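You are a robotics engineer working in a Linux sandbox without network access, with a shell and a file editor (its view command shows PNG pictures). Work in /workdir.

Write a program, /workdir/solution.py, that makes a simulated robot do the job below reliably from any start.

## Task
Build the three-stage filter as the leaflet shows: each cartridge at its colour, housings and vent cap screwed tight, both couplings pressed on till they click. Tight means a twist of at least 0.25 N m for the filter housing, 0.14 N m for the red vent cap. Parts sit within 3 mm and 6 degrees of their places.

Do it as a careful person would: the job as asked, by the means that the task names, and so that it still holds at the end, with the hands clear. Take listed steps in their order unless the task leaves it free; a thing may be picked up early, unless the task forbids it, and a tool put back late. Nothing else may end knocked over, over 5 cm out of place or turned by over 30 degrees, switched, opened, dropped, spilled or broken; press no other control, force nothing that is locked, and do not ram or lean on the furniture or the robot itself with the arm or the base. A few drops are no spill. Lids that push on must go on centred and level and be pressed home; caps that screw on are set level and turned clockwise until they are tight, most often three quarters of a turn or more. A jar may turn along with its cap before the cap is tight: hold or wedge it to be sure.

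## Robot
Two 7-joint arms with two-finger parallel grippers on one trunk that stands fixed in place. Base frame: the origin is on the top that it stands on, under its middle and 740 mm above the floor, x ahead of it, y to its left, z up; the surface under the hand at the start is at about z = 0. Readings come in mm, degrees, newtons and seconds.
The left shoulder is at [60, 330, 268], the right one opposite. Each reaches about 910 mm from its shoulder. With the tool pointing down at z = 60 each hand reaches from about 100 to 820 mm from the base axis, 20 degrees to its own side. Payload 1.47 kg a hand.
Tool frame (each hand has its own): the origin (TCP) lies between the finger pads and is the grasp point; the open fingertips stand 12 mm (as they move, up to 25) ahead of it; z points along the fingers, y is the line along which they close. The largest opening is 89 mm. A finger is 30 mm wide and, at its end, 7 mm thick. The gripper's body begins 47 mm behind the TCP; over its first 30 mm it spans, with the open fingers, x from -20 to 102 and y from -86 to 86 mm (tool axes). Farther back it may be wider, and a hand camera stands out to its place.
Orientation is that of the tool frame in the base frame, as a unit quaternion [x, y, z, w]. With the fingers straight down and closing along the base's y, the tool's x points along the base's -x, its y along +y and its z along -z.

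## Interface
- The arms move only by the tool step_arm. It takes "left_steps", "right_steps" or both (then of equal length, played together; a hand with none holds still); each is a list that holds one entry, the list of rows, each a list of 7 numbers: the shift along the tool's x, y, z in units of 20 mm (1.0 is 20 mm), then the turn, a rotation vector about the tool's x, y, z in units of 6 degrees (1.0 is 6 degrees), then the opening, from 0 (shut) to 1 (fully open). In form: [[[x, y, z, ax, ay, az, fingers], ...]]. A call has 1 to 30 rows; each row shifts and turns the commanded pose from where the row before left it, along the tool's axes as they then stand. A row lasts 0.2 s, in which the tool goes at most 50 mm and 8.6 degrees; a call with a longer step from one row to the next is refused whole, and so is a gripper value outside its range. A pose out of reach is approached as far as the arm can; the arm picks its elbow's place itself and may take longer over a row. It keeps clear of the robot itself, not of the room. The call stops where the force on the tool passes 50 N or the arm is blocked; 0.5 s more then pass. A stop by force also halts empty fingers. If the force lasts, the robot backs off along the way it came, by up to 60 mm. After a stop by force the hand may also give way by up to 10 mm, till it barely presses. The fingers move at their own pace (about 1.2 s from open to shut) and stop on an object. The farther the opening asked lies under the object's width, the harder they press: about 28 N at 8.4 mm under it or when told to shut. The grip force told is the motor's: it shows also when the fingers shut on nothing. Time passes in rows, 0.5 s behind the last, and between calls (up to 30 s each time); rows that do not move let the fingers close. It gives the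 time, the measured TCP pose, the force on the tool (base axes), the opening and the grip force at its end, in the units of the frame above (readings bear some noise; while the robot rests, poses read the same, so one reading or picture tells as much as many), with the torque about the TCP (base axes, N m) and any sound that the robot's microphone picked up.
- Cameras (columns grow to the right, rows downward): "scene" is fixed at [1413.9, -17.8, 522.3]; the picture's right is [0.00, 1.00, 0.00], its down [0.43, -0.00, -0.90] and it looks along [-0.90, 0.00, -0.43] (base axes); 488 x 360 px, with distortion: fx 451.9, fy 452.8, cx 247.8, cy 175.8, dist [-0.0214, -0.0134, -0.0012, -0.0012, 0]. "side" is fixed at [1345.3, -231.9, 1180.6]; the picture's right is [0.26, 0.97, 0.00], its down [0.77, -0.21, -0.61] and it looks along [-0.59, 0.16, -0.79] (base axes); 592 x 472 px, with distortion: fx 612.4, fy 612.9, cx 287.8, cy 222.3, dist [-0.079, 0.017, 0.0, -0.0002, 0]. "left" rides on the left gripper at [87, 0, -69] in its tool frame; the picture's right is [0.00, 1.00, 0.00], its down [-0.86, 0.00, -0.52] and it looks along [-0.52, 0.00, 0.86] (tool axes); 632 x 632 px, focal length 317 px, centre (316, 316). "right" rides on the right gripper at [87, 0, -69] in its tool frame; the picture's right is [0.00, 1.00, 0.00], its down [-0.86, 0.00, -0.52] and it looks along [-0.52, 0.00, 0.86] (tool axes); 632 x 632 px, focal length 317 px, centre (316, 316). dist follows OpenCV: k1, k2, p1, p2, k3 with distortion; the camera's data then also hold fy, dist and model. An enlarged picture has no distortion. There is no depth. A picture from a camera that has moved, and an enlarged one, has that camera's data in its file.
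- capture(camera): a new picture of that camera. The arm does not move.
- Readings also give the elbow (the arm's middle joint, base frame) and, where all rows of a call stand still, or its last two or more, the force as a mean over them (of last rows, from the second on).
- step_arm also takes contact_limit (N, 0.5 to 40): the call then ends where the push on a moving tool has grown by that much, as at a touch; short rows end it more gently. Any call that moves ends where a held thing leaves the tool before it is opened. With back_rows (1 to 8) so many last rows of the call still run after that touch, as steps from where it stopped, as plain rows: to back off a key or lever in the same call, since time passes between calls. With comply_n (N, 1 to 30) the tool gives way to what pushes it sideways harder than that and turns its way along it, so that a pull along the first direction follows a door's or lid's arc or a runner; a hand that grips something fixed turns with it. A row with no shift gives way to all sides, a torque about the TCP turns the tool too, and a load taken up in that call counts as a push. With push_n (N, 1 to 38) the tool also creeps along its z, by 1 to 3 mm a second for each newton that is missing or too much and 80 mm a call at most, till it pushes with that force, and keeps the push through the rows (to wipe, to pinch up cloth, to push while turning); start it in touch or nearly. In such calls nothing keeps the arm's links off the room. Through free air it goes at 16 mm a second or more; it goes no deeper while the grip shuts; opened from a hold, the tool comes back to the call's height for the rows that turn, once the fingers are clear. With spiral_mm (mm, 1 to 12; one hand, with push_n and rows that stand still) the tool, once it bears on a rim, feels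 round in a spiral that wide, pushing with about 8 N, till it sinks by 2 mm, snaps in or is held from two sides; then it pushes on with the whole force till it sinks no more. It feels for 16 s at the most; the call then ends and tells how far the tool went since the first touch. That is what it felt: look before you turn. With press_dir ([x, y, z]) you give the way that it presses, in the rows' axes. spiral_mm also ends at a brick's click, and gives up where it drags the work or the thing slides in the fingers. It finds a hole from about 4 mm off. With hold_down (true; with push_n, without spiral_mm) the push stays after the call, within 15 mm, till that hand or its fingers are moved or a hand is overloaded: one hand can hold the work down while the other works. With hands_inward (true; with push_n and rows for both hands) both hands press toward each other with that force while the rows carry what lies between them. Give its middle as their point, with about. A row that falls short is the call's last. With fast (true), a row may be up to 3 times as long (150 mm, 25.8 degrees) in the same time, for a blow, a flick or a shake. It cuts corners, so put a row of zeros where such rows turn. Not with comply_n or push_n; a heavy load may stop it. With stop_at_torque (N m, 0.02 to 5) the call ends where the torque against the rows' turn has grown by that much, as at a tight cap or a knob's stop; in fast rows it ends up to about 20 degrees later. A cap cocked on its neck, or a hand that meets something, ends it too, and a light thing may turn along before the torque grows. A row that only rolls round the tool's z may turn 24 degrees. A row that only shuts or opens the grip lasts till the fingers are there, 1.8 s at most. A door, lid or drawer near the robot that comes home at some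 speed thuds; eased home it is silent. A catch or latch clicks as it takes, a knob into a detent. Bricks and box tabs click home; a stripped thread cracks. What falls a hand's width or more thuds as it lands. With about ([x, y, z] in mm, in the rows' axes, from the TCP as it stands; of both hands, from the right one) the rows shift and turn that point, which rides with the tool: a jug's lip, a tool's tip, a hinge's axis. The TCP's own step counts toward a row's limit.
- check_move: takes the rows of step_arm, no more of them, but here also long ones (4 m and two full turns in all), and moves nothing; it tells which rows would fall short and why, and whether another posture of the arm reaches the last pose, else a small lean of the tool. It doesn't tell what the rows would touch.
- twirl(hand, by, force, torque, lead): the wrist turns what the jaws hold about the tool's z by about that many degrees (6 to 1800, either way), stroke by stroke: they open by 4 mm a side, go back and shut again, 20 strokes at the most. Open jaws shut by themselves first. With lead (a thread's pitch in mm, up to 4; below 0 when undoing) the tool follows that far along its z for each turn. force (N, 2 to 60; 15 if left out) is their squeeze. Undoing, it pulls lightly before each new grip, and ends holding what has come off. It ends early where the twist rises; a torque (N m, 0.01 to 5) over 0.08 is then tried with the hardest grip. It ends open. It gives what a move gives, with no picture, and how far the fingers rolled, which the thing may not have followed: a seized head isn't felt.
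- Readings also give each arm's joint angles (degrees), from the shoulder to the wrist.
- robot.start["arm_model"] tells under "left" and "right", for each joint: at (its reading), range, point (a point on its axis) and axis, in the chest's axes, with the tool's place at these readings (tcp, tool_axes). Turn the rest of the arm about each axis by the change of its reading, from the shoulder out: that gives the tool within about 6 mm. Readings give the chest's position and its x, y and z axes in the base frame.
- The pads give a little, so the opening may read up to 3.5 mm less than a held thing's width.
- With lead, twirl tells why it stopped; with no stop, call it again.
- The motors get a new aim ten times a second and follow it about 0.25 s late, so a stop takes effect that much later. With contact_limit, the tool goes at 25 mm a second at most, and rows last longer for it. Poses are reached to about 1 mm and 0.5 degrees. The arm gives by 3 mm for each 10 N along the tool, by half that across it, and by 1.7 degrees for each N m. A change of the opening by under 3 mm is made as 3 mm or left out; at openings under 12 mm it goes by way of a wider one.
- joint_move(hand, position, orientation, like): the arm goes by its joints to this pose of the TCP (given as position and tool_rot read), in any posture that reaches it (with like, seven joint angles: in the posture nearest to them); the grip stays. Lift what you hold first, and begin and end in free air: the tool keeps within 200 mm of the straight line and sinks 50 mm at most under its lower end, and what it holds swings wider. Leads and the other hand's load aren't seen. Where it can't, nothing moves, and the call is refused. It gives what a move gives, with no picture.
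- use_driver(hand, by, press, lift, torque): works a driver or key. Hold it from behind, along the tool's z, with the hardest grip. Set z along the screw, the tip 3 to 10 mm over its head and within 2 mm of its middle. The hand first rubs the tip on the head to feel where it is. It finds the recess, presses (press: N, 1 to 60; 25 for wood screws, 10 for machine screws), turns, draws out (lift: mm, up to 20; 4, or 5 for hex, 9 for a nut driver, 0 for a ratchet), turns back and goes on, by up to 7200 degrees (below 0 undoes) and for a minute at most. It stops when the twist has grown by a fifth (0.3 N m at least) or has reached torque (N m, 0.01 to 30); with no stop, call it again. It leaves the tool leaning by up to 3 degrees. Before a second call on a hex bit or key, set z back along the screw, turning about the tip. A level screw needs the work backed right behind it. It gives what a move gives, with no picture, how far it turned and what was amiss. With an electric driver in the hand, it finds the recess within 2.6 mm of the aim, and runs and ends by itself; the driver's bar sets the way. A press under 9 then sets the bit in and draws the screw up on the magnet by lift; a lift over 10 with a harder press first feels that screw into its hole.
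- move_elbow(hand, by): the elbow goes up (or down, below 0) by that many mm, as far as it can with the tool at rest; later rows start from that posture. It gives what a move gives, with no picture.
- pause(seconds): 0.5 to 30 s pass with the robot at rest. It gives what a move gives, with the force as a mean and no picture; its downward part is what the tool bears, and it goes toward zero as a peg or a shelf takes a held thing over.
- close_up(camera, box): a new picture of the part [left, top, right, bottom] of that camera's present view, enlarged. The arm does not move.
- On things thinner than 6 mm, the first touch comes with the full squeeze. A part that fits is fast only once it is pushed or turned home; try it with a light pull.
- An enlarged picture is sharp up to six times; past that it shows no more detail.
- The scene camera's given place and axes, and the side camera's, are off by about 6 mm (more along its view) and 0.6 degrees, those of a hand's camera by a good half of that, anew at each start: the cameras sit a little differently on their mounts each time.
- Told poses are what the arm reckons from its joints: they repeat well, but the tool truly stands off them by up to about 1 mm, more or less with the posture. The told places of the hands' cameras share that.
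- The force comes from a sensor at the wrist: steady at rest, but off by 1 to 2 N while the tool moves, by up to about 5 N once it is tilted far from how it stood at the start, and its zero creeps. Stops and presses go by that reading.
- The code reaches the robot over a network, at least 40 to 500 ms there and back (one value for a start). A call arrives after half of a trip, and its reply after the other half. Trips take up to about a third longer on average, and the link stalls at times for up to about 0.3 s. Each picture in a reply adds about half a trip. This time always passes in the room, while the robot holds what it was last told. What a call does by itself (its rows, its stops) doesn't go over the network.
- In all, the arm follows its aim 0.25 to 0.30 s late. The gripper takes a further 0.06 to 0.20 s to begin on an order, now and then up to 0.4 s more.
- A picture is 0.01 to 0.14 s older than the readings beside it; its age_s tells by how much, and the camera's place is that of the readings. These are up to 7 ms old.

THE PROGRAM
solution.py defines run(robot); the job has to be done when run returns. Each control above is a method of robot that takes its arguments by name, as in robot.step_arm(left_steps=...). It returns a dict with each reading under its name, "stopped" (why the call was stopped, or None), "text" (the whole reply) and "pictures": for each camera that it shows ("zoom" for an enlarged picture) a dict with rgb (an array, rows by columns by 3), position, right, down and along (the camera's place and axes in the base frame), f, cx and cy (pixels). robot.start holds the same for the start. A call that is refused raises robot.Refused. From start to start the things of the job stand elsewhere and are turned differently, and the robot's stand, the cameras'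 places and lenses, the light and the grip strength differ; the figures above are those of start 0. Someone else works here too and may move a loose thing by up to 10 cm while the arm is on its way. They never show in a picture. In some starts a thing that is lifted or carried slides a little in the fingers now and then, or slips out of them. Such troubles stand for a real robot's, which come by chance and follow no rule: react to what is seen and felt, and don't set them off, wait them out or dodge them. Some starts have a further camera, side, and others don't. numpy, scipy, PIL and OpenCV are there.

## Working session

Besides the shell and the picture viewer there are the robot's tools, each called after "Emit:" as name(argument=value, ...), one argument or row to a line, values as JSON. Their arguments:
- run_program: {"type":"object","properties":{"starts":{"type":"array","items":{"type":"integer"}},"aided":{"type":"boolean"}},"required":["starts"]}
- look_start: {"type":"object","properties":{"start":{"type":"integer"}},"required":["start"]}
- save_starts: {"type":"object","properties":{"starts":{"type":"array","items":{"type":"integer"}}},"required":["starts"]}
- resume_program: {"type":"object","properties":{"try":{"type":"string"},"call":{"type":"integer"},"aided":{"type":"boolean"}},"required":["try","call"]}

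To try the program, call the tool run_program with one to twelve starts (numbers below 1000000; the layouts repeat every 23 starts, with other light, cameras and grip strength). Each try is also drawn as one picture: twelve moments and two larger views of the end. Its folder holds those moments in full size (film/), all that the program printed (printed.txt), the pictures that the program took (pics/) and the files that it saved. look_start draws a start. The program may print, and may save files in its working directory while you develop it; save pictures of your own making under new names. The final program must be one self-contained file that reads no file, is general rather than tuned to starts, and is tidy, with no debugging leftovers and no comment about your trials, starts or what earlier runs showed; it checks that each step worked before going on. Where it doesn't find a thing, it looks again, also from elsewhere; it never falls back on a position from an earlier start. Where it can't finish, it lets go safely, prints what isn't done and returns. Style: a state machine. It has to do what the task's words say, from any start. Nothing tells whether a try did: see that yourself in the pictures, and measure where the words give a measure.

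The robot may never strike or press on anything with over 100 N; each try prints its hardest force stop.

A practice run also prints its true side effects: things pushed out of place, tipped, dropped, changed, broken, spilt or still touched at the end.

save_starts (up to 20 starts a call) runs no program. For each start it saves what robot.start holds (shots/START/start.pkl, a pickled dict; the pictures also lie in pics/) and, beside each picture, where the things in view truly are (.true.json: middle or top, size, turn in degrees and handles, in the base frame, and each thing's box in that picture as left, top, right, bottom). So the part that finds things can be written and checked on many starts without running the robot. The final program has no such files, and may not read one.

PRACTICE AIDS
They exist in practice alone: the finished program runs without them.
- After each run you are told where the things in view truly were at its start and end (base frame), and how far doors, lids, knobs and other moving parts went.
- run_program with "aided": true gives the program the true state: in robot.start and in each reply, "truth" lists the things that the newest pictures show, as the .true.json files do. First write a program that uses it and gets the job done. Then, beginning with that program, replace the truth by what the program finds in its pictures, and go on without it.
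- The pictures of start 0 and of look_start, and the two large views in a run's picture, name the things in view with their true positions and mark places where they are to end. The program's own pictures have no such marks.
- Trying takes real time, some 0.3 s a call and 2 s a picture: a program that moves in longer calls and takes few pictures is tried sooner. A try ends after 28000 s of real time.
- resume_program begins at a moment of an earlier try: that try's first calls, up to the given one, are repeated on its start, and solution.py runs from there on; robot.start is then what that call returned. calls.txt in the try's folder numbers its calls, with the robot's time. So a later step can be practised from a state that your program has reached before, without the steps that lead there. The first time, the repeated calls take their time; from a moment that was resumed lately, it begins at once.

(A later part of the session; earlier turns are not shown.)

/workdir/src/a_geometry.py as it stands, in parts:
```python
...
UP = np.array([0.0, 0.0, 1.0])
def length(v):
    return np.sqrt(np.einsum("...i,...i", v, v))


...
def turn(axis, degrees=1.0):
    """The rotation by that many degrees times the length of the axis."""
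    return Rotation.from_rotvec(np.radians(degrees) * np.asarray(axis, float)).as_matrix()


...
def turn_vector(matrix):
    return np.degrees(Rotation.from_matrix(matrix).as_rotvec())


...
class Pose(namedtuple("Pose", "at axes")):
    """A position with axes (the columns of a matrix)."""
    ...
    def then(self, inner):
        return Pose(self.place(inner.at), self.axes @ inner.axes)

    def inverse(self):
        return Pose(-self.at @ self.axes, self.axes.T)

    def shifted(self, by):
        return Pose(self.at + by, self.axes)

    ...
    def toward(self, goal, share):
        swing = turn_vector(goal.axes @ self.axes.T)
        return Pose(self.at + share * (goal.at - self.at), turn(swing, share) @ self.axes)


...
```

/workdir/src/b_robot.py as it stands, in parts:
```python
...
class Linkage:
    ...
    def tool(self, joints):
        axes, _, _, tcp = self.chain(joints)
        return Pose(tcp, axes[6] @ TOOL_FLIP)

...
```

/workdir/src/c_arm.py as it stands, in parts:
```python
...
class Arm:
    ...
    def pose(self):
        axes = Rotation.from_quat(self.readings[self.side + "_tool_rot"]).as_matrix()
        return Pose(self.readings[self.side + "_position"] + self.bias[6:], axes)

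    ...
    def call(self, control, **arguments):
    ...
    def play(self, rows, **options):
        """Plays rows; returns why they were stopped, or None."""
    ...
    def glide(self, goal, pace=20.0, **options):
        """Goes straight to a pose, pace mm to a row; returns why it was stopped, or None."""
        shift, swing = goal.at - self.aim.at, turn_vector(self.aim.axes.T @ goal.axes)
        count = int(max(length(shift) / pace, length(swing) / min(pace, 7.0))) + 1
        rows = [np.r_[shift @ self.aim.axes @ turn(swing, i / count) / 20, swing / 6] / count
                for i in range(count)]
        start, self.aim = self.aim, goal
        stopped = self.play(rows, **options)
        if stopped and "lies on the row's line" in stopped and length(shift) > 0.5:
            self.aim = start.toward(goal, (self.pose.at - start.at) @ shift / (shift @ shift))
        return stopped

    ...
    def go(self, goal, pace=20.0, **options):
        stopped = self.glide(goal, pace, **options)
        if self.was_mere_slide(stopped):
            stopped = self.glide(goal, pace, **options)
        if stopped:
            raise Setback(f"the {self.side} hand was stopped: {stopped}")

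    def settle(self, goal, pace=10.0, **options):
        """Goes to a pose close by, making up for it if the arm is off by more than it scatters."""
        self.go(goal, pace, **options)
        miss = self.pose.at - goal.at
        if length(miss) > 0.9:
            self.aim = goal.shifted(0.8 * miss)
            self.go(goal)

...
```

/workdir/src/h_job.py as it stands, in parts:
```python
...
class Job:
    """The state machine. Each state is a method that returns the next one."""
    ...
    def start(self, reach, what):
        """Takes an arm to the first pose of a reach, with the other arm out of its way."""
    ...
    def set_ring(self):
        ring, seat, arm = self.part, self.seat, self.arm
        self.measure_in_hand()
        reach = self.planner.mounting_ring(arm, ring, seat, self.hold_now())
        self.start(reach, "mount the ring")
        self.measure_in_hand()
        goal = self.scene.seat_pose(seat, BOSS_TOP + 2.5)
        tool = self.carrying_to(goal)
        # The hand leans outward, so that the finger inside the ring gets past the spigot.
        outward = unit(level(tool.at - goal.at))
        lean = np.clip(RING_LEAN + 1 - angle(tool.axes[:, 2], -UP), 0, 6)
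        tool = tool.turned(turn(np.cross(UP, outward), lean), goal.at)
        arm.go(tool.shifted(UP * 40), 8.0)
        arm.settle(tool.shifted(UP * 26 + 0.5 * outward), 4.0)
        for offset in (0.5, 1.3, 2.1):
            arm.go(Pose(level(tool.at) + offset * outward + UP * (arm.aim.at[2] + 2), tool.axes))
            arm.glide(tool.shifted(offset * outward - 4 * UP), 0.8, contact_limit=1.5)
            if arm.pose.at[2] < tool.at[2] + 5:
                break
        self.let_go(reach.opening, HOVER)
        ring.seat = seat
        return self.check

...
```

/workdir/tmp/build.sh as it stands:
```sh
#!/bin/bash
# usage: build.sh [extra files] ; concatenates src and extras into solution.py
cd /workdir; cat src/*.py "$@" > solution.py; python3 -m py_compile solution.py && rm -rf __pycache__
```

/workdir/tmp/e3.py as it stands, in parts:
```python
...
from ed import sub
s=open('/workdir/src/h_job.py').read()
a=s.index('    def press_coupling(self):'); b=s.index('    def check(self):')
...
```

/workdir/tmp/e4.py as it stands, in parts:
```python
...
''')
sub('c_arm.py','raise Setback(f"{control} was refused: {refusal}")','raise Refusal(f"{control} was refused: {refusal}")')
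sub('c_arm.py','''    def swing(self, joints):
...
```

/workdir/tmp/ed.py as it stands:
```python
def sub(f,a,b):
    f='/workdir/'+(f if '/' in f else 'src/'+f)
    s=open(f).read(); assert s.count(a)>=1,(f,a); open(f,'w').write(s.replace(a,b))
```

```bash
cd /workdir && ls runs | tail -30; cat tmp/st.sh; for r in runs/040*; do echo == $r; grep -n -A16 '^set_ring' $r/log.txt | grep -v joint_move | grep -E 'set_ring|step_arm|check' | cut -c1-190 | head -34; done 2>&1 | head -150
```

```text
030_start16
030_start17
030_start18
030_start19
030_start20
030_start21
030_start22
031_start23
032_start23
033_start23
034_start23
035_start23
036_start23
036_start24
037_start23
038_start23
039_start23
039_start24
039_start25
039_start27
040_start23
040_start25
040_start27
040_start28
040_start29
040_start30
040_start31
040_start32
041_start28
042_start28
#!/bin/bash
# usage: st.sh run 'from-regex' nlines [occurrence]
n=$(grep -n -- "$2" /workdir/runs/$1/log.txt | sed -n "${4:-1}p" | cut -d: -f1)
sed -n "$n,$((n+$3))p" /workdir/runs/$1/log.txt | sed 's/stopped in row \([0-9]*\) ([a-z]* hand): the force on the tool changed by as much as was asked.*/TOUCH \1/; s/step_arm //; s/(the readings are.*//; s/cpu=.*wall=[0-9]*//' | cut -c1-170
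== runs/040_start23
69:set_ring call 143 t=387 cpu=113 wall=1126 seal ring
70-  007_set_ring seal ring ok=True sc=0.78 at [428.1 -69.9 114.8] tilt 18.0 moved [-0.5 -0.8 -0.5] 1.0 err [0.1 0.1 0.8] ttilt 18
71-  008_set_ring seal ring ok=True sc=0.76 at [409.3  41.5 148.6] tilt 0.7 moved [-0.7 -0.1 -0.9] 0.7 err [-0.7  0.5  0.6] ttilt 0
72-    #149 step_arm right [391.7  63.1 113. ] F [ 0.   0.  -0.2] o 12.1  
73-    #150 step_arm right [390.3  64.   99. ] F [-0.5 -0.1  0. ] o 12.1  
74-    #151 step_arm right [390.2  63.6 100.9] F [-0.3 -0.3 -0.3] o 12.1  
75-    #152 step_arm right [389.6  64.5  78.1] F [-0.3  0.2  0.2] o 12.1  
76-    #153 step_arm right [389.7  64.7  72.2] F [-0.5  0.   0.7] o 12.1 stopped in row 11 (right hand): the force on the tool changed by as much as was asked; the commanded pose now lies on
77-    #154 step_arm right [389.4  64.9  72.1] F [-0.2  0.   0.2] o 15.6  
78-    #155 step_arm right [389.   64.7 167. ] F [-0.4  0.  -0.2] o 15.6  
79-check call 155 t=413 cpu=113 wall=1166 seal ring
80-    #159 step_arm right [333.6 115.6 109.5] F [-0.3  0.1 -0.1] o 88.9  
81-  009_check seal ring ok=True sc=0.75 at [409.7  40.1  38. ] tilt 0.8 moved [ 0.5 -0.   0.8] 0.8 err [-0.3  0.1  1. ] ttilt 0
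84-    #164 step_arm right [513.9 -66.6 131.5] F [-0.2  0.3  0.2] o 66.0  
104:set_ring call 185 t=474 cpu=114 wall=1232 seal ring
105-  012_set_ring seal ring ok=True sc=0.75 at [501.2 -65.4 115.3] tilt 14.8 moved [-1.9 -0.8 -0.6] 2.9 err [-0.8 -0.4  0.3] ttilt 15
106-  013_set_ring seal ring ok=True sc=0.74 at [497.2  40.1 149.1] tilt 0.8 moved [-2.1 -1.3 -0.2] 0.7 err [-0.8  0.1  0.1] ttilt 1
107-    #192 step_arm right [475.2  57.8 113. ] F [-0.3  0.1  0.2] o 12.1  
108-    #193 step_arm right [474.8  57.1  98.6] F [ 0.  -0.2  0. ] o 12.1  
109-    #194 step_arm right [474.6  57.3 100.1] F [-0.2 -0.6  0.2] o 12.1  
110-    #195 step_arm right [473.7  59.1  77.6] F [ 0.2 -0.3  0.2] o 12.1  
111-    #196 step_arm right [473.5  58.7  72.3] F [-0.1 -0.3  0.4] o 12.1 stopped in row 10 (right hand): the force on the tool changed by as much as was asked; the commanded pose now lies o
112-    #197 step_arm right [473.4  58.7  72.2] F [-0.1 -0.3  0. ] o 15.6  
113-    #198 step_arm right [473.3  59.3 166.7] F [-0.2 -0.3 -0.1] o 15.6  
114-check call 198 t=503 cpu=115 wall=1276 seal ring
115-    #200 step_arm right [406.9  45.7 126.8] F [ 0.1 -0.4  0.4] o 88.9  
116-  014_check seal ring ok=True sc=0.83 at [499.3  40.   44.7] tilt 16.2 moved [ 0.1 -0.   7.5] 16.2 err [-0.7  0.  -0.3] ttilt 16
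117-  015_check seal ring ok=True sc=0.84 at [499.1  40.2  45.2] tilt 16.4 moved [-0.1  0.2  8. ] 16.4 err [-0.9  0.2  0.2] ttilt 16
120-    #212 step_arm left [498.5  39.8 131.8] F [ 0.  -0.2 -0.3] o 49.5  
151:set_ring call 247 t=607 cpu=117 wall=1387 seal ring
152-  019_set_ring seal ring ok=True sc=0.75 at [609.3 -75.6 114.6] tilt 17.0 moved [ 0.  -0.3 -1.4] 0.8 err [-0.7  0.4  0.6] ttilt 17
153-  020_set_ring seal ring ok=True sc=0.73 at [590.4  41.3 149.8] tilt 0.1 moved [0.1 0.2 0.2] 0.2 err [-0.6 -0.7 -0.2] ttilt 0
154-    #253 step_arm right [561.6  26.7 112.7] F [0.4 0.1 0.3] o 11.7  
155-    #254 step_arm right [561.4  26.9  98.2] F [0.1 0.  0.4] o 11.7  
== runs/040_start25
92:set_ring call 158 t=420 cpu=91 wall=1146 seal ring
93-  009_set_ring seal ring ok=True sc=0.74 at [428.7  92.3 114.5] tilt 17.3 moved [ 0.5 -0.1 -0.9] 2.5 err [-0.3  0.3  0.5] ttilt 17
94-  010_set_ring seal ring ok=True sc=0.75 at [589.5   9.2 150.1] tilt 0.3 moved [-0.1 -1.   0.1] 0.5 err [-0.5  0.2  1.1] ttilt 0
95-    #164 step_arm left [603.7  37.6 113.8] F [ 0.4  0.4 -0.6] o 11.9  
96-    #165 step_arm left [603.8  37.4  99.4] F [ 0.5  0.7 -0.6] o 11.9  
97-    #166 step_arm left [604.   37.4 101.9] F [ 0.4  0.4 -0.3] o 11.9  
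98-    #167 step_arm left [604.6  38.3  79. ] F [ 0.4  0.4 -0.7] o 11.9  
99-    #168 step_arm left [605.7  39.   73.5] F [ 0.6  0.6 -0.1] o 11.9 stopped in row 10 (left hand): the force on the tool changed by as much as was asked; the commanded pose now lies on t
100-    #169 step_arm left [605.7  39.   73.4] F [ 0.6  0.5 -0.3] o 15.7  
101-    #170 step_arm left [605.9  38.8 168.8] F [ 0.8  0.5 -0.1] o 15.7  
102-check call 170 t=447 cpu=91 wall=1188 seal ring
103-    #173 step_arm left [590.1 116.9 109.5] F [ 0.9  0.6 -0.3] o 88.8  
104-  011_check seal ring ok=True sc=0.75 at [590.1  10.1  38.1] tilt 0.7 moved [-0.1  0.1  0.9] 0.7 err [0.1 0.1 1.1] ttilt 0
107-    #178 step_arm left [518.3 125.1 131.8] F [ 0.7  0.2 -0.2] o 65.9  
127:set_ring call 199 t=508 cpu=92 wall=1259 seal ring
128-  014_set_ring seal ring ok=True sc=0.75 at [510.9 120.5 115.7] tilt 16.9 moved [-0.1  0.1 -0.3] 1.9 err [-0.1  0.5  0.7] ttilt 17
129-  015_set_ring seal ring ok=True sc=0.75 at [500.4   9.3 149.9] tilt 0.2 moved [ 1.  -0.9 -0.1] 0.2 err [-0.6  0.3  0.9] ttilt 0
130-    #205 step_arm left [490.7  38.3 112.8] F [ 0.1  0.2 -0.5] o 11.9  
131-    #206 step_arm left [490.5  38.2  99.1] F [ 0.6 -0.1 -0.5] o 11.9  
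132-    #207 step_arm left [490.6  38.3 101.3] F [ 0.4  0.1 -0.6] o 11.9  
133-    #208 step_arm left [490.6  40.1  77.5] F [ 0.4  0.2 -0.4] o 11.9  
134-    #209 step_arm left [490.4  40.6  73.2] F [0.2 0.  0.4] o 11.9 stopped in row 10 (left hand): the force on the tool changed by as much as was asked; the commanded pose now lies on the
135-    #210 step_arm left [490.4  40.7  73.1] F [ 0.6  0.3 -0.3] o 15.7  
136-    #211 step_arm left [490.   40.5 168.4] F [ 0.1  0.5 -0.8] o 15.7  
137-check call 211 t=535 cpu=92 wall=1302 seal ring
138-    #213 step_arm left [424.8  86.  110.2] F [ 0.4  0.2 -0.8] o 88.8  
139-  016_check seal ring ok=True sc=0.75 at [499.9  10.   38.1] tilt 0.7 moved [-0.3 -0.1  0.9] 0.7 err [-0.1 -0.   1.1] ttilt 0
142-    #219 step_arm left [598.8 150.6 132. ] F [ 0.3  0.1 -0.1] o 65.9  
161:set_ring call 239 t=593 cpu=93 wall=1368 seal ring
162-  019_set_ring seal ring ok=True sc=0.74 at [591.2 145.9 115.3] tilt 17.4 moved [ 0.3  0.1 -0.7] 1.8 err [0.2 0.9 1.3] ttilt 17
163-  020_set_ring seal ring ok=True sc=0.74 at [409.1   9.9 150.3] tilt 0.3 moved [-0.1 -0.9 -0.1] 0.3 err [-0.9 -0.1  1.3] ttilt 0
164-    #246 step_arm left [422.5  38.3 113.7] F [0.2 0.3 0. ] o 11.9  
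165-    #247 step_arm left [422.7  37.8  99.2] F [ 0.3  0.2 -0.3] o 11.9  
166-    #248 step_arm left [422.6  37.9 101.4] F [ 0.4  0.  -0.1] o 11.9  
== runs/040_start27
88:set_ring call 167 t=427 cpu=100 wall=1180 seal ring
89-  009_set_ring seal ring ok=True sc=0.76 at [ 403.6 -191.8  115.3] tilt 16.5 moved [-0.1  0.6 -0. ] 1.5 err [0.6 0.2 1.3] ttilt 17
90-  010_set_ring seal ring ok=True sc=0.76 at [411.4  -9.7 149.8] tilt 0.2 moved [ 0.2  0.  -0.3] 0.1 err [0.4 0.3 0.8] ttilt 1
91-    #173 step_arm right [431.1  11.8 112.8] F [-0.2  0.   0.3] o 12.2  
92-    #174 step_arm right [431.6  12.   97.8] F [-0.1  0.   0.2] o 12.2  
93-    #175 step_arm right [431.4  12.  100.2] F [ 0.  -0.2  0.2] o 12.2  
94-    #176 step_arm right [432.9  13.5  77.7] F [-0.4 -0.1  0.2] o 12.2  
95-    #177 step_arm right [432.9  13.4  72.4] F [-0.1 -0.2  1. ] o 12.2 stopped in row 9 (right hand): the force on the tool changed by as much as was asked; the commanded pose now lies on 
96-    #178 step_arm right [432.9  13.4  72.4] F [-0.1  0.   0.3] o 15.7  
97-    #179 step_arm right [432.1  13.5 166.9] F [-0.4 -0.3  0.1] o 15.7  
98-check call 179 t=451 cpu=100 wall=1216 seal ring
99-    #182 step_arm right [303.3  -9.6 109.8] F [-0.2 -0.2  0.2] o 89.0  
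100-  011_check seal ring ok=True sc=0.63 at [409.9  -9.8  37.4] tilt 0.2 moved [-0.2 -0.4  0.2] 0.2 err [-0.1  1.2  0.4] ttilt 0
103-    #187 step_arm right [ 495.6 -165.8  131.6] F [-0.1 -0.2  0.2] o 65.6  
122:set_ring call 207 t=504 cpu=101 wall=1286 seal ring
123-  014_set_ring seal ring ok=True sc=0.76 at [ 488.4 -167.2  115. ] tilt 16.3 moved [-0.2  0.5 -0.7] 1.5 err [0.4 0.8 1. ] ttilt 17
124-  015_set_ring seal ring ok=True sc=0.76 at [501.  -10.  150.1] tilt 0.4 moved [-0.4 -0.   0.3] 0.1 err [1.  1.  1.1] ttilt 1
125-    #213 step_arm right [529.3  -2.5 111.8] F [-0.6 -0.1  0.2] o 12.2  
126-    #214 step_arm right [529.5  -2.3  97.3] F [-0.3  0.   0.1] o 12.2  
127-    #215 step_arm right [529.8  -2.2 100.1] F [-0.3 -0.4  0.2] o 12.2  
128-    #216 step_arm right [530.9  -1.5  77.8] F [-0.5 -0.2  0.4] o 12.2  
129-    #217 step_arm right [532.2  -1.3  72.5] F [-0.5  0.   0.9] o 12.2 stopped in row 9 (right hand): the force on the tool changed by as much as was asked; the commanded pose now lies on
130-    #218 step_arm right [532.1  -1.3  72.5] F [-0.5 -0.1  0.4] o 15.7  
131-    #219 step_arm right [531.2  -1.5 167.6] F [-0.5  0.   0.4] o 15.7  
132-check call 219 t=528 cpu=101 wall=1324 seal ring
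133-    #223 step_arm right [424.9 -84.8 110. ] F [-0.3 -0.2  0.3] o 89.0  
134-  016_check seal ring ok=True sc=0.80 at [500.8  -9.   46. ] tilt 17.9 moved [0.6 0.4 8.8] 17.9 err [-0.2  1.   1. ] ttilt 18
135-  017_check seal ring ok=True sc=0.85 at [501.   -8.8  45.5] tilt 17.8 moved [0.8 0.6 8.3] 17.8 err [-0.   1.2  0.5] ttilt 18
138-    #232 step_arm right [500.1  -9.3 131.3] F [-0.2 -0.2  0.1] o 49.6  
168:set_ring call 266 t=616 cpu=103 wall=1418 seal ring
169-  021_set_ring seal ring ok=True sc=0.78 at [ 592.1 -137.4  115.8] tilt 14.4 moved [ 1.3  1.1 -0.1] 3.2 err [1.1 0.6 0.8] ttilt 14
170-  022_set_ring seal ring ok=True sc=0.78 at [591.2  -9.4 150. ] tilt 0.1 moved [-0.   0.3 -0.1] 0.1 err [1.2 0.6 1. ] ttilt 0
171-    #272 step_arm right [559.8 -18.4 111.8] F [-0.1 -0.1  0.2] o 12.2  
172-    #273 step_arm right [559.8 -18.3  97.6] F [-0.3 -0.1  0.1] o 12.2  
== runs/040_start28
77:set_ring call 146 t=354 cpu=104 wall=1121 seal ring
78-  007_set_ring seal ring ok=True sc=0.75 at [ 623.5 -147.4  114.9] tilt 15.0 moved [ 1.2 -0.3 -0.8] 3.2 err [-0.5  0.6 -0.1] ttilt 15
79-  008_set_ring seal ring ok=True sc=0.74 at [409.2 -10.1 149.7] tilt 0.5 moved [-1.6 -0.9  0.2] 0.5 err [-0.8 -0.1  0.7] ttilt 1
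80-    #153 step_arm right [433.5 -30.4 112.2] F [0.  0.2 0.2] o 12.1  
81-    #154 step_arm right [433.7 -30.1  98.3] F [-0.2  0.2 -0.1] o 12.1  
82-    #155 step_arm right [433.5 -30.2 100.2] F [ 0.   0.3 -0.5] o 12.1  
83-    #156 step_arm right [432.4 -30.7  77.8] F [-0.1  0.3 -0.2] o 12.1  
84-    #157 step_arm right [432.  -31.2  73.3] F [-0.8 -0.1  0.7] o 12.1 stopped in row 9 (right hand): the force on the tool changed by as much as was asked; the commanded pose now lies on 
85-    #158 step_arm right [432.5 -30.9  73.2] F [ 1.9 -1.1 -0.3] o 15.2  
86-    #159 step_arm right [431.9 -30.6 168.2] F [-0.1  0.4 -0.2] o 15.6  
87-check call 159 t=382 cpu=105 wall=1166 seal ring
88-    #162 step_arm right [485.9 -85.7 109.6] F [ 0.3  0.1 -0.2] o 88.9  
89-  009_check seal ring ok=True sc=0.81 at [409.8  -9.9  42.8] tilt 11.4 moved [0.1 0.2 5.6] 11.4 err [-0.2  0.1 -0.2] ttilt 11
90-  010_check seal ring ok=True sc=0.85 at [409.9 -10.1  43.2] tilt 11.6 moved [0.2 0.  6. ] 11.6 err [-0.1 -0.1  0.2] ttilt 11
93-    #173 step_arm left [409.6  -9.9 132.3] F [ 0.   0.3 -0.4] o 49.9  
123:set_ring call 210 t=485 cpu=107 wall=1286 seal ring
124-  014_set_ring seal ring ok=True sc=0.80 at [ 538.6 -137.   115. ] tilt 15.5 moved [ 0.4 -0.7 -0.8] 2.4 err [-0.4 -0.  -0. ] ttilt 16
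125-  015_set_ring seal ring ok=True sc=0.77 at [498.4 -10.4 149.9] tilt 0.4 moved [-1.5 -1.  -0.3] 0.3 err [-0.6  0.6 -0.1] ttilt 0
126-    #217 step_arm right [530.  -14.8 112.6] F [ 0.   0.2 -0.3] o 12.1  
127-    #218 step_arm right [530.2 -15.2  98.6] F [ 0.5  0.1 -0.3] o 12.1  
128-    #219 step_arm right [530.2 -15.2 101.2] F [ 0.2 -0.1 -0.2] o 12.1  
129-    #220 step_arm right [532.2 -15.   78.6] F [ 0.2  0.  -0.2] o 12.1  
130-    #221 step_arm right [532.8 -14.3  72.6] F [ 0.1 -0.1  0.3] o 12.1 stopped in row 10 (right hand): the force on the tool changed by as much as was asked; the commanded pose now lies o
131-    #222 step_arm right [532.7 -14.3  72.5] F [0.3 0.1 0. ] o 15.6  
132-    #223 step_arm right [532.8 -14.5 168.2] F [ 0.2  0.1 -0.3] o 15.6  
133-check call 223 t=512 cpu=108 wall=1328 seal ring
134-    #227 step_arm right [424.2 -85.4 110.2] F [ 0.4 -0.1 -0.2] o 88.9  
135-  016_check seal ring ok=True sc=0.63 at [500.  -10.1  36.5] tilt 0.4 moved [ 0.3 -0.1 -0.7] 0.4 err [-0.  -0.1 -0.5] ttilt 0
138-    #232 step_arm right [ 443.4 -124.1  131.7] F [ 0.1 -0.1 -0.2] o 65.6  
157:set_ring call 252 t=568 cpu=109 wall=1394 seal ring
158-  019_set_ring seal ring ok=True sc=0.67 at [ 431.4 -124.   115. ] tilt 16.0 moved [-1.4 -0.4 -1. ] 1.9 err [ 0.4 -0.  -0. ] ttilt 16
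159-  020_set_ring seal ring ok=True sc=0.79 at [589.1 -11.  150.2] tilt 0.6 moved [-0.7 -1.7  0.1] 0.8 err [ 0.1 -0.   0.2] ttilt 0
160-    #259 step_arm right [561.6   1.2 112.6] F [ 0.2  0.1 -0.4] o 12.1  
161-    #260 step_arm right [561.3   0.9  98.1] F [-0.1  0.1 -0.1] o 12.1  
== runs/040_start29
71:set_ring call 138 t=406 cpu=90 wall=1135 seal ring
72-  007_set_ring seal ring ok=True sc=0.75 at [ 407.2 -161.5  114.4] tilt 16.4 moved [-0.6  0.8 -0.8] 1.0 err [0.2 0.5 0.4] ttilt 17
73-  008_set_ring seal ring ok=True sc=0.75 at [410.5  -9.6 149.2] tilt 0.3 moved [-0.   0.3 -0.4] 0.3 err [0.5 0.4 0.2] ttilt 1
74-    #144 step_arm right [432.2  10.5 113.3] F [0.4 0.3 0.1] o 12.0  
75-    #145 step_arm right [432.3  10.2  98.7] F [-0.2  0.5  0.3] o 12.0  
76-    #146 step_arm right [433.3  11.3 100.5] F [0.  0.5 0.3] o 12.0  
77-    #147 step_arm right [432.9  11.2 102.2] F [-0.2  0.5  0.3] o 12.0  
78-    #148 step_arm right [434.2  12.1  79.2] F [-0.2  0.5  0.2] o 12.0  
79-    #149 step_arm right [434.6  12.4  72.4] F [0.  0.5 0.9] o 12.0 stopped in row 11 (right hand): the force on the tool changed by as much as was asked; the commanded pose now lies on th
```

```bash
cd /workdir && sed -n 148,156p runs/040_start23/calls.txt | cut -c1-400; ls runs/040_start23 | head -20
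```

```text
148 392.5 s close_up
149 395.3 s step_arm
150 397.3 s step_arm
151 398.4 s step_arm
152 405.3 s step_arm
153 408.4 s step_arm
154 410.3 s step_arm
155 412.8 s step_arm
156 415.4 s joint_move
calib.pkl
calls.txt
d_001_inspect.jpg
d_002_fetch.jpg
d_003_set_on_seat.jpg
d_004_check.jpg
d_005_tip_ring.jpg
d_006_fetch_ring.jpg
d_007_set_ring.jpg
d_008_set_ring.jpg
d_009_check.jpg
d_010_tip_ring.jpg
d_011_fetch_ring.jpg
d_012_set_ring.jpg
d_013_set_ring.jpg
d_014_check.jpg
d_015_check.jpg
d_016_check.jpg
d_017_tip_ring.jpg
d_018_fetch_ring.jpg
```

```bash
cd /workdir && cat > tmp/z_exp.py <<'EOF'

def run(robot):
    np.set_printoptions(precision=2,suppress=True,linewidth=200)
    j=Job(robot)
    for arm in j.arms:
        arm.go(Pose(arm.aim.at+UP*30, turn([1,0,0],19)@arm.aim.axes),10)
        arm.call('pause',seconds=1.0)
        top=arm.aim
        def rep(n):
            print(arm.side,n,'miss',arm.pose.at-arm.aim.at,turn_vector(arm.pose.axes@arm.aim.axes.T))
        rep('top')
        for pace,opt in ((24,{}),(0.81,{}),(0.81,dict(contact_limit=4)),(1.2,dict(contact_limit=4)),(0.3,{}),(5,dict(contact_limit=4))):
            arm.go(top.shifted(-23.9*UP),pace,**opt); rep(f'down {pace} {opt}')
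            arm.call('pause',seconds=1.0); rep('   after pause')
            arm.go(top,24); rep('   up')
        arm.go(top.shifted(-23.9*UP),24); rep('down')
        arm.go(top,0.81); rep('slow up')
EOF
tmp/build.sh tmp/z_exp.py
```

```text
(no output)
```

Emit:
run_program(
  starts=[23],
  aided=true,
)

```text
start 23: the program ran to its end; ended at 133 s after 48 calls; force stops 0; side effects: none; picture: runs/043_start23/film.png
truly, at the start (base frame, mm): red seal ring middle [430.0, -57.0, 21.0], turned -6.0 degrees; white sediment cartridge middle [168.0, -73.0, 42.0], turned 154.0 degrees; red seal ring middle [515.0, -66.0, 21.0], turned -6.0 degrees; black carbon cartridge middle [345.0, -19.0, 42.0], turned 165.0 degrees; red seal ring middle [599.0, -75.0, 21.0], turned -6.0 degrees; orange ceramic cartridge middle [247.0, -98.0, 42.0], turned -162.0 degrees; filter housing middle [857.0, 59.0, 29.0], turned -76.0 degrees; filter housing middle [871.0, -83.0, 29.0], turned -77.0 degrees; filter housing middle [745.0, -193.0, 29.0], turned 42.0 degrees; blue hose coupling middle [197.0, 36.0, 13.0], turned 46.0 degrees; green hose coupling middle [188.0, 241.0, 13.0], turned -109.0 degrees; red vent cap middle [600.0, -209.0, 10.0], turned -119.0 degrees; filter leaflet middle [615.0, 300.0, 133.0], turned 12.0 degrees; seal board middle [515.0, -66.0, 11.0], turned -6.0 degrees
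truly, at the end (base frame, mm): red seal ring middle [430.0, -57.0, 21.0], turned -6.0 degrees; white sediment cartridge middle [168.0, -73.0, 42.0], turned 154.0 degrees; red seal ring middle [515.0, -66.0, 21.0], turned -6.0 degrees; black carbon cartridge middle [345.0, -19.0, 42.0], turned 165.0 degrees; red seal ring middle [599.0, -75.0, 21.0], turned -6.0 degrees; orange ceramic cartridge middle [247.0, -98.0, 42.0], turned -162.0 degrees; filter housing middle [857.0, 59.0, 29.0], turned -76.0 degrees; filter housing middle [871.0, -83.0, 29.0], turned -77.0 degrees; filter housing middle [745.0, -193.0, 29.0], turned 42.0 degrees; blue hose coupling middle [197.0, 36.0, 13.0], turned 46.0 degrees; green hose coupling middle [188.0, 241.0, 13.0], turned -109.0 degrees; red vent cap middle [600.0, -209.0, 10.0], turned -119.0 degrees; filter leaflet middle [615.0, 300.0, 133.0], turned 12.0 degrees; seal board middle [515.0, -66.0, 11.0], turned -6.0 degrees
iss [-0.5 -0.8  0. ] [ 0.11 -0.11 -0.02]
left down 24 {} miss [-0.1  0.   0.5] [0.11 0.   0.  ]
left    after pause miss [-0.4 -0.3  0.4] [ 0.11 -0.11 -0.02]
left    up miss [-0.5 -0.1 -0.1] [ 0.   -0.11 -0.02]
left down 0.81 {} miss [-0.2 -0.9 -1.5] [0.11 0.   0.  ]
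left    after pause miss [-0.1 -1.  -1.4] [ 0.11 -0.11 -0.02]
left    up miss [-0.9 -0.3 -1.5] [ 0.   -0.11 -0.02]
left down 0.81 {'contact_limit': 4} miss [ 0.  -1.  -3.3] [0.11 0.   0.  ]
left    after pause miss [ 0.1 -1.  -3.2] [ 0.11 -0.11 -0.02]
left    up miss [-0.3 -1.8 -3.3] [ 0.   -0.11 -0.02]
left down 1.2 {'contact_limit': 4} miss [-0.3 -1.7 -3.3] [0.11 0.   0.  ]
left    after pause miss [-0.2 -1.7 -3.1] [ 0.11 -0.11 -0.02]
left    up miss [-0.2 -1.8 -2.7] [ 0.   -0.11 -0.02]
left down 0.3 {} miss [-0.5 -1.8 -4.1] [ 0.11  0.02 -0.11]
left    after pause miss [-0.3 -1.5 -3.9] [ 0.11 -0.11 -0.02]
left    up miss [-0.2 -1.5 -3.7] [ 0.   -0.11 -0.02]
left down 5 {'contact_limit': 4} miss [ 0.1 -1.6 -4.6] [0.11 0.   0.  ]
left    after pause miss [ 0.1 -1.8 -4.3] [ 0.11 -0.11 -0.02]
left    up miss [-0.2 -2.2 -4.2] [ 0.11 -0.11 -0.02]
left down miss [-0.5 -1.6 -4.7] [ 0.11 -0.02  0.11]
left slow up miss [-0.1 -1.3 -2.4] [ 0.11 -0.11 -0.02]
right top miss [-0.3 -0.2  0.2] [-0.11 -0.11 -0.02]
right down 24 {} miss [0.3 0.4 0.3] [-0.11 -0.11 -0.02]
right    after pause miss [0.2 0.3 0.5] [-0.11 -0.11 -0.02]
right    up miss [ 0.1 -0.5 -0.1] [-0.11 -0.11 -0.02]
right down 0.81 {} miss [ 0.  -0.6 -2. ] [-0.11 -0.11 -0.02]
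right    after pause miss [ 0.1 -0.5 -1.8] [-0.11 -0.11 -0.02]
right    up miss [-0.1 -1.2 -1.8] [-0.11 -0.11 -0.02]
right down 0.81 {'contact_limit': 4} miss [-0.1 -1.9 -3.5] [-0.11 -0.11 -0.02]
right    after pause miss [-0.1 -1.8 -3.4] [-0.11 -0.11 -0.02]
right    up miss [ 0.1 -1.6 -3.7] [-0.11 -0.11 -0.02]
right down 1.2 {'contact_limit': 4} miss [-0.2 -2.3 -3. ] [-0.11 -0.11 -0.02]
right    after pause miss [-0.2 -2.1 -2.9] [-0.11 -0.11 -0.02]
right    up miss [-0.2 -1.6 -2.5] [-0.11 -0.11 -0.02]
right down 0.3 {} miss [ 0.1 -2.  -3.8] [-0.11 -0.11 -0.02]
right    after pause miss [ 0.1 -2.  -3.8] [-0.11 -0.11 -0.02]
right    up miss [-0.4 -1.1 -4.3] [-0.11 -0.11 -0.02]
right down 5 {'contact_limit': 4} miss [-0.2 -2.  -4.2] [-0.11 -0.11 -0.02]
right    after pause miss [-0.2 -2.1 -4.4] [-0.11 -0.11 -0.02]
right    up miss [ 0.1 -1.9 -4.6] [-0.11 -0.11 -0.02]
right down miss [-0.1 -2.  -3.6] [-0.11 -0.11 -0.02]
right slow up miss [-0.2 -1.5 -2. ] [-0.11 -0.11 -0.02]
```

```bash
cd /workdir && python3 - <<'EOF'
import sys; sys.path.insert(0,'tmp')
from ed import sub
sub('c_arm.py','''        shift, swing = goal.at - self.aim.at, turn_vector(self.aim.axes.T @ goal.axes)
        count = int(max(length(shift) / pace, length(swing) / min(pace, 7.0))) + 1
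        rows = [np.r_[shift @ self.aim.axes @ turn(swing, i / count) / 20, swing / 6] / count
                for i in range(count)]
        start, self.aim = self.aim, goal
        stopped = self.play(rows, **options)
''','''        start, rows = self.aim, []
        shift, swing = goal.at - start.at, turn_vector(start.axes.T @ goal.axes)
        count = int(max(length(shift) / pace, length(swing) / min(pace, 7.0))) + 1
        for i in range(1, count + 1):
            # Rows count to two decimals; each makes up for the rounding of the one before.
            step = self.aim.inverse().then(start.toward(goal, i / count))
            rows.append(np.round(np.r_[step.at / 20, turn_vector(step.axes) / 6], 2))
            self.aim = self.aim.then(Pose(20 * rows[-1][:3], turn(rows[-1][3:], 6)))
        stopped = self.play(rows, **options)
''')
sub('h_job.py','for offset in (0.5, 1.3, 2.1):','for offset in (0.3, 1.1, 1.9):')
sub('h_job.py','arm.settle(tool.shifted(UP * 26 + 0.5 * outward), 4.0)','arm.settle(tool.shifted(UP * 26), 4.0)')
EOF
for r in runs/040*; do echo == $r; grep -A22 '^press_ring' $r/log.txt | grep -v joint_move | grep -E 'press_ring|step_arm|_check' | sed 's/stopped in row \([0-9]*\).*/TOUCH/' | cut -c1-150 | head -24; done 2>&1 | head -90
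```

```text
== runs/040_start23
press_ring call 207 t=519 cpu=116 wall=1294 seal ring
    #212 step_arm left [498.5  39.8 131.8] F [ 0.  -0.2 -0.3] o 49.5  
    #213 step_arm left [498.9  41.  131.9] F [-0.1 -0.3 -0.3] o 49.5  
    #214 step_arm left [499.4  41.4  87.5] F [-0.1 -0.1  0. ] o 49.5  
    #215 step_arm left [499.4  41.4  80.1] F [ 0.  -0.2 -0.5] o 49.5  
    #216 step_arm left [499.4  41.1  61.8] F [-0.4  0.1  1.7] o 49.5  
    #217 step_arm left [499.4  41.3 156.6] F [-0.2 -0.2 -0.2] o 49.5  
    #219 step_arm left [438.1 -28.6 126.7] F [ 0.1 -0.1 -0.6] o 88.9  
  016_check seal ring ok=True sc=0.62 at [499.5  40.   37.3] tilt 0.2 moved [ 0.4 -0.   0.1] 0.2 err [-0.5 -0.   0.3] ttilt 0
    #226 step_arm right [597.5 -75.3 131.9] F [-0.1 -0.1 -0.2] o 66.0  
    #229 step_arm right [598.3 -76.8 131.7] F [-0.2  0.4  0.2] o 66.0  
    #230 step_arm right [597.9 -76.6  48.4] F [-0.1 -0.2  0.2] o 66.0  
    #231 step_arm right [597.8 -76.8  36.3] F [-0.1 -0.2  0.2] o 66.0  
    #232 step_arm right [598.  -76.8  36.5] F [-0.4 -0.2  0.3] o 58.3  
    #233 step_arm right [602.8 -77.   42.2] F [-0.3 -0.6  2.3] o 57.2  
    #234 step_arm right [612.8 -77.7  36.8] F [-0.4 -0.1  0. ] o 58.3  
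    #235 step_arm right [612.7 -77.7  36.7] F [-0.6  0.   0.1] o 63.6  
    #236 step_arm right [612.5 -78.  131.7] F [-0.1 -0.1 -0.1] o 63.6  
== runs/040_start25
== runs/040_start27
press_ring call 230 t=544 cpu=102 wall=1342 seal ring
    #232 step_arm right [500.1  -9.3 131.3] F [-0.2 -0.2  0.1] o 49.6  
    #233 step_arm right [500.1  -9.3 131.3] F [-0.4 -0.2  0.5] o 49.6  
    #234 step_arm right [499.8  -8.8  87.5] F [-0.4 -0.2  0.5] o 49.6  
    #235 step_arm right [499.7  -9.1  79.9] F [-0.3 -0.2  0.2] o 49.6  
    #236 step_arm right [498.8  -9.1  74.8] F [-0.3 -0.3  0.1] o 49.6 TOUCH
    #237 step_arm right [500.   -9.1 170.9] F [-0.4 -0.2 -0.2] o 49.6  
    #241 step_arm right [424.3 -84.6 109.9] F [-0.5 -0.1  0. ] o 89.0  
  018_check seal ring ok=True sc=0.66 at [499.9 -10.   37.7] tilt 0.6 moved [-0.3 -0.6  0.5] 0.6 err [-0.1  1.   0.7] ttilt 0
    #246 step_arm right [ 576.6 -141.   131.8] F [-0.5 -0.2  0.3] o 65.6  
    #249 step_arm right [ 579.6 -141.   131.8] F [-0.5 -0.3  0.3] o 65.6  
    #250 step_arm right [ 579.4 -140.3   48.5] F [-0.4 -0.2  0.2] o 65.6  
    #251 step_arm right [ 579.6 -140.9   36.7] F [-0.5 -0.2  0.1] o 65.6  
    #252 step_arm right [ 579.8 -140.8   37.1] F [-0.3 -0.1  0.4] o 58.2  
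    #253 step_arm right [ 584.5 -139.2   41.3] F [-0.5 -0.3  1.6] o 57.3  
    #254 step_arm right [ 593.7 -136.6   37.8] F [-0.9 -0.4  2.4] o 58.2  
    #255 step_arm right [ 593.5 -136.3   36.9] F [-0.2 -0.4 -0.1] o 63.7  
    #256 step_arm right [ 593.7 -136.4  132.4] F [-0.5 -0.2 -0.1] o 63.7  
== runs/040_start28
press_ring call 170 t=401 cpu=106 wall=1188 seal ring
    #173 step_arm left [409.6  -9.9 132.3] F [ 0.   0.3 -0.4] o 49.9  
    #174 step_arm left [410.2  -9.1 132.3] F [-0.2  0.4 -0.1] o 49.9  
    #175 step_arm left [409.9  -8.6  88.1] F [-0.1  0.4 -0.1] o 49.9  
    #176 step_arm left [410.   -8.8  80.2] F [-0.4  0.4 -0.1] o 49.9  
    #177 step_arm left [409.8  -8.8  61.7] F [0.  0.3 0.8] o 49.9  
    #178 step_arm left [410.1  -9.1 155.2] F [-0.1  0.3 -0.1] o 49.9  
    #182 step_arm left [334.2 -85.3 108.8] F [ 0.5  0.5 -1.6] o 88.9  
  011_check seal ring ok=True sc=0.75 at [410.2 -10.3  37.8] tilt 0.7 moved [ 0.4 -0.2  0.6] 0.7 err [-0.8 -0.3  0.8] ttilt 0
    #190 step_arm right [ 527.9 -133.9  132. ] F [ 0.  -0.1 -0.2] o 65.6  
    #193 step_arm right [ 527.4 -135.   132.2] F [-0.2  0.1 -0.1] o 65.6  
    #194 step_arm right [ 527.6 -134.9   48.1] F [ 0.   0.1 -0.2] o 65.6  
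    #195 step_arm right [ 527.7 -135.    37.2] F [-0.1  0.5  0.1] o 65.6  
    #196 step_arm right [ 528.1 -134.9   37.3] F [0.  0.2 2.6] o 58.3  
    #197 step_arm right [ 531.5 -135.5   41.5] F [ 0.   0.1 -0.2] o 58.3  
    #198 step_arm right [ 542.7 -136.5   37.5] F [0.  0.3 0.6] o 58.3  
    #199 step_arm right [ 542.7 -136.5   37.5] F [ 0.3  0.4 -0.1] o 64.5  
    #200 step_arm right [ 542.2 -136.9  131.9] F [ 0.2  0.3 -0.3] o 64.5  
== runs/040_start29
== runs/040_start30
press_ring call 167 t=474 cpu=99 wall=1226 seal ring
    #170 step_arm right [358.8  39.9 132.2] F [ 0.  -0.8  0.1] o 49.9  
    #171 step_arm right [358.8  39.9 132.2] F [-0.1 -0.8 -0.2] o 49.9  
    #172 step_arm right [358.7  40.   87.2] F [-0.1 -1.1  0.4] o 49.9  
    #173 step_arm right [358.2  40.   79.6] F [ 0.2 -0.7  0.2] o 49.9  
    #174 step_arm right [359.9  40.4  70.1] F [ 2.8 -1.7  1.4] o 50.5 TOUCH
    #175 step_arm right [358.2  39.9 164.5] F [ 0.  -1.  -0.4] o 49.9  
    #178 step_arm right [434.3 -34.8 109.8] F [ 0.4 -1.5 -1.4] o 88.7  
  011_check seal ring ok=True sc=0.81 at [358.7  40.2  44.1] tilt 11.6 moved [-0.4  0.1  6.9] 11.6 err [-1.3  0.2  1.1] ttilt 11
  012_check seal ring ok=True sc=0.84 at [359.   39.8  45. ] tilt 11.5 moved [-0.2 -0.3  7.8] 11.5 err [-1.  -0.2  2. ] ttilt 11
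press_ring call 186 t=518 cpu=100 wall=1271 seal ring
    #190 step_arm right [358.7  40.6 132.4] F [-0.1 -1.   0.2] o 49.9  
    #191 step_arm right [358.7  40.6 132.4] F [ 0.3 -0.9  0.2] o 49.9  
    #192 step_arm right [358.4  39.8  87.6] F [ 0.2 -0.5 -0.1] o 49.9  
    #193 step_arm right [358.9  40.1  79.7] F [-0.1 -1.2  0. ] o 49.9  
    #194 step_arm right [358.6  40.3  61.4] F [-0.5 -1.   2.2] o 49.9  
    #195 step_arm right [358.2  40.  156.4] F [ 0.2 -0.7 -0.1] o 49.9  
    #199 step_arm right [434.6 -35.4 109.8] F [ 0.1 -1.4 -1.1] o 88.7  
  013_check seal ring ok=True sc=0.74 at [359.3  39.6  37.7] tilt 0.8 moved [ 0.2 -0.6  0.5] 0.8 err [-0.7  0.6  0.7] ttilt 0
    #204 step_arm right [447.  -94.2 131.4] F [ 0.2 -0.8  0. ] o 66.1  
    #207 step_arm right [449.5 -91.3 131.5] F [ 0.4 -0.7 -0.2] o 66.1  
    #208 step_arm right [449.6 -91.3  48.3] F [ 0.3 -0.7  0.2] o 66.1  
    #209 step_arm right [449.7 -91.4  37. ] F [ 0.3 -0.7  0.1] o 66.1  
    #210 step_arm right [449.9 -91.2  37.1] F [ 0.1 -0.7  2.8] o 58.3  
== runs/040_start31
== runs/040_start32
```

```bash
cd /workdir && nproc && tmp/build.sh tmp/z_debug.py && cat tmp/dg.py
```

```text
2
import sys,re,glob,collections,numpy as np
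for d in sorted(glob.glob(f'/workdir/runs/{sys.argv[1]}_*')):
    try: L=open(d+'/log.txt').read().splitlines()
    except FileNotFoundError: continue
    st=collections.Counter(); notes=[]; state=''; part=''; touches=0; un=[]; plans=[]
    def flush():
        if state=='set_on_seat' and touches>1: notes.append(f'{touches} touches {part}')
    for l in L:
        m=re.match(r'([a-z_]+) call (\d+) t=(\d+) cpu=(\d+) wall=(\d+) ?(.*)',l)
        if m: flush(); state,call,t,cpu,wall,part=m.groups(); st[state]+=1; touches=0; continue
        if 'changed by as much' in l and not l.startswith('SET'): touches+=1
        if l.startswith('SETBACK'): notes.append(f'@{call} {state}: {l[8:75]}')
        if 'REFUSED' in l: st['refused']+=1
        if ' OFF ' in l:
            v=np.abs(np.array(re.findall(r'-?\d+\.\d*',l.split(' OFF ')[1]),float)).max()
            if v>12: notes.append(f'@{call} joints off {v:.0f}')
        if 'missing [' in l and not l.endswith('[]'): notes.append(l[l.index('missing'):])
        m=re.search(r'uneven ([\d.]+)',l)
        if m: un.append(float(m.group(1)))
        m=re.match(r'  plan (\w+) ?\w* (left|right) slant (\d+) stop (\S+)',l)
        if m: plans.append(m.group(1)[:2]+m.group(2)[0].upper()+m.group(3)+('' if m.group(4)=='None' else '*'))
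        m=re.search(r'F \[\s*(\S+)\s+(\S+)\s+(\S+?)\s*\]',l)
        if m and state not in('press_coupling',):
            f=np.linalg.norm([float(x) for x in m.groups()])
            if f>9: notes.append(f'{l.split()[0]} {state} F{f:.0f}')
        m=re.match(r'  (\d+)_(\w+) (.*?) (?:ok=(\w+) )?sc=(?:([\d.]+)>)?(-?[\d.]+) at (\[.*?\]) tilt ([\d.]+) moved (\[.*?\]) ([\d.]+)(?: err (\[.*?\]) ttilt (\d+))?',l)
        if m:
            n,s,name,ok,s0,sc,at,tilt,mv,rot,err,tt=m.groups(); V=lambda x:np.array(x.strip('[]').split(),float)
            why=[]
            if float(sc)<(0.3 if ok else 0.15): why.append(f'sc {sc}')
            if s0 and (np.abs(V(mv)).max()>0 or float(rot)>0): why.append(f'slide {s0}>{sc} {mv} {rot}')
            if err and (np.linalg.norm(V(err)[:2])>2.2 or abs(V(err)[2])>3.2): why.append(f'err {err}')
            if err and abs(float(tilt)-float(tt))>5 and 'ring' not in name: why.append(f'tilt {tilt} vs {tt}')
            if why: notes.append(f'{n}_{s} {name[:7]} '+' '.join(why))
    u=[x for x in un if 0.045<x<0.13]
    print(d[14:],f't={t} cpu={cpu} wall={wall}',' '.join(plans),{k:st[k] for k in('survey','press_ring','screw_tight','press_coupling','roll_closer','put_back','refused') if st[k]},u or '','END' if L[-1].startswith('END') else 'CUT')
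    seen=collections.Counter()
    for n in notes:
        k=re.sub(r'[@#]\d+','',n); seen[k]+=1
        if seen[k]<=1: print('    ',n)
```

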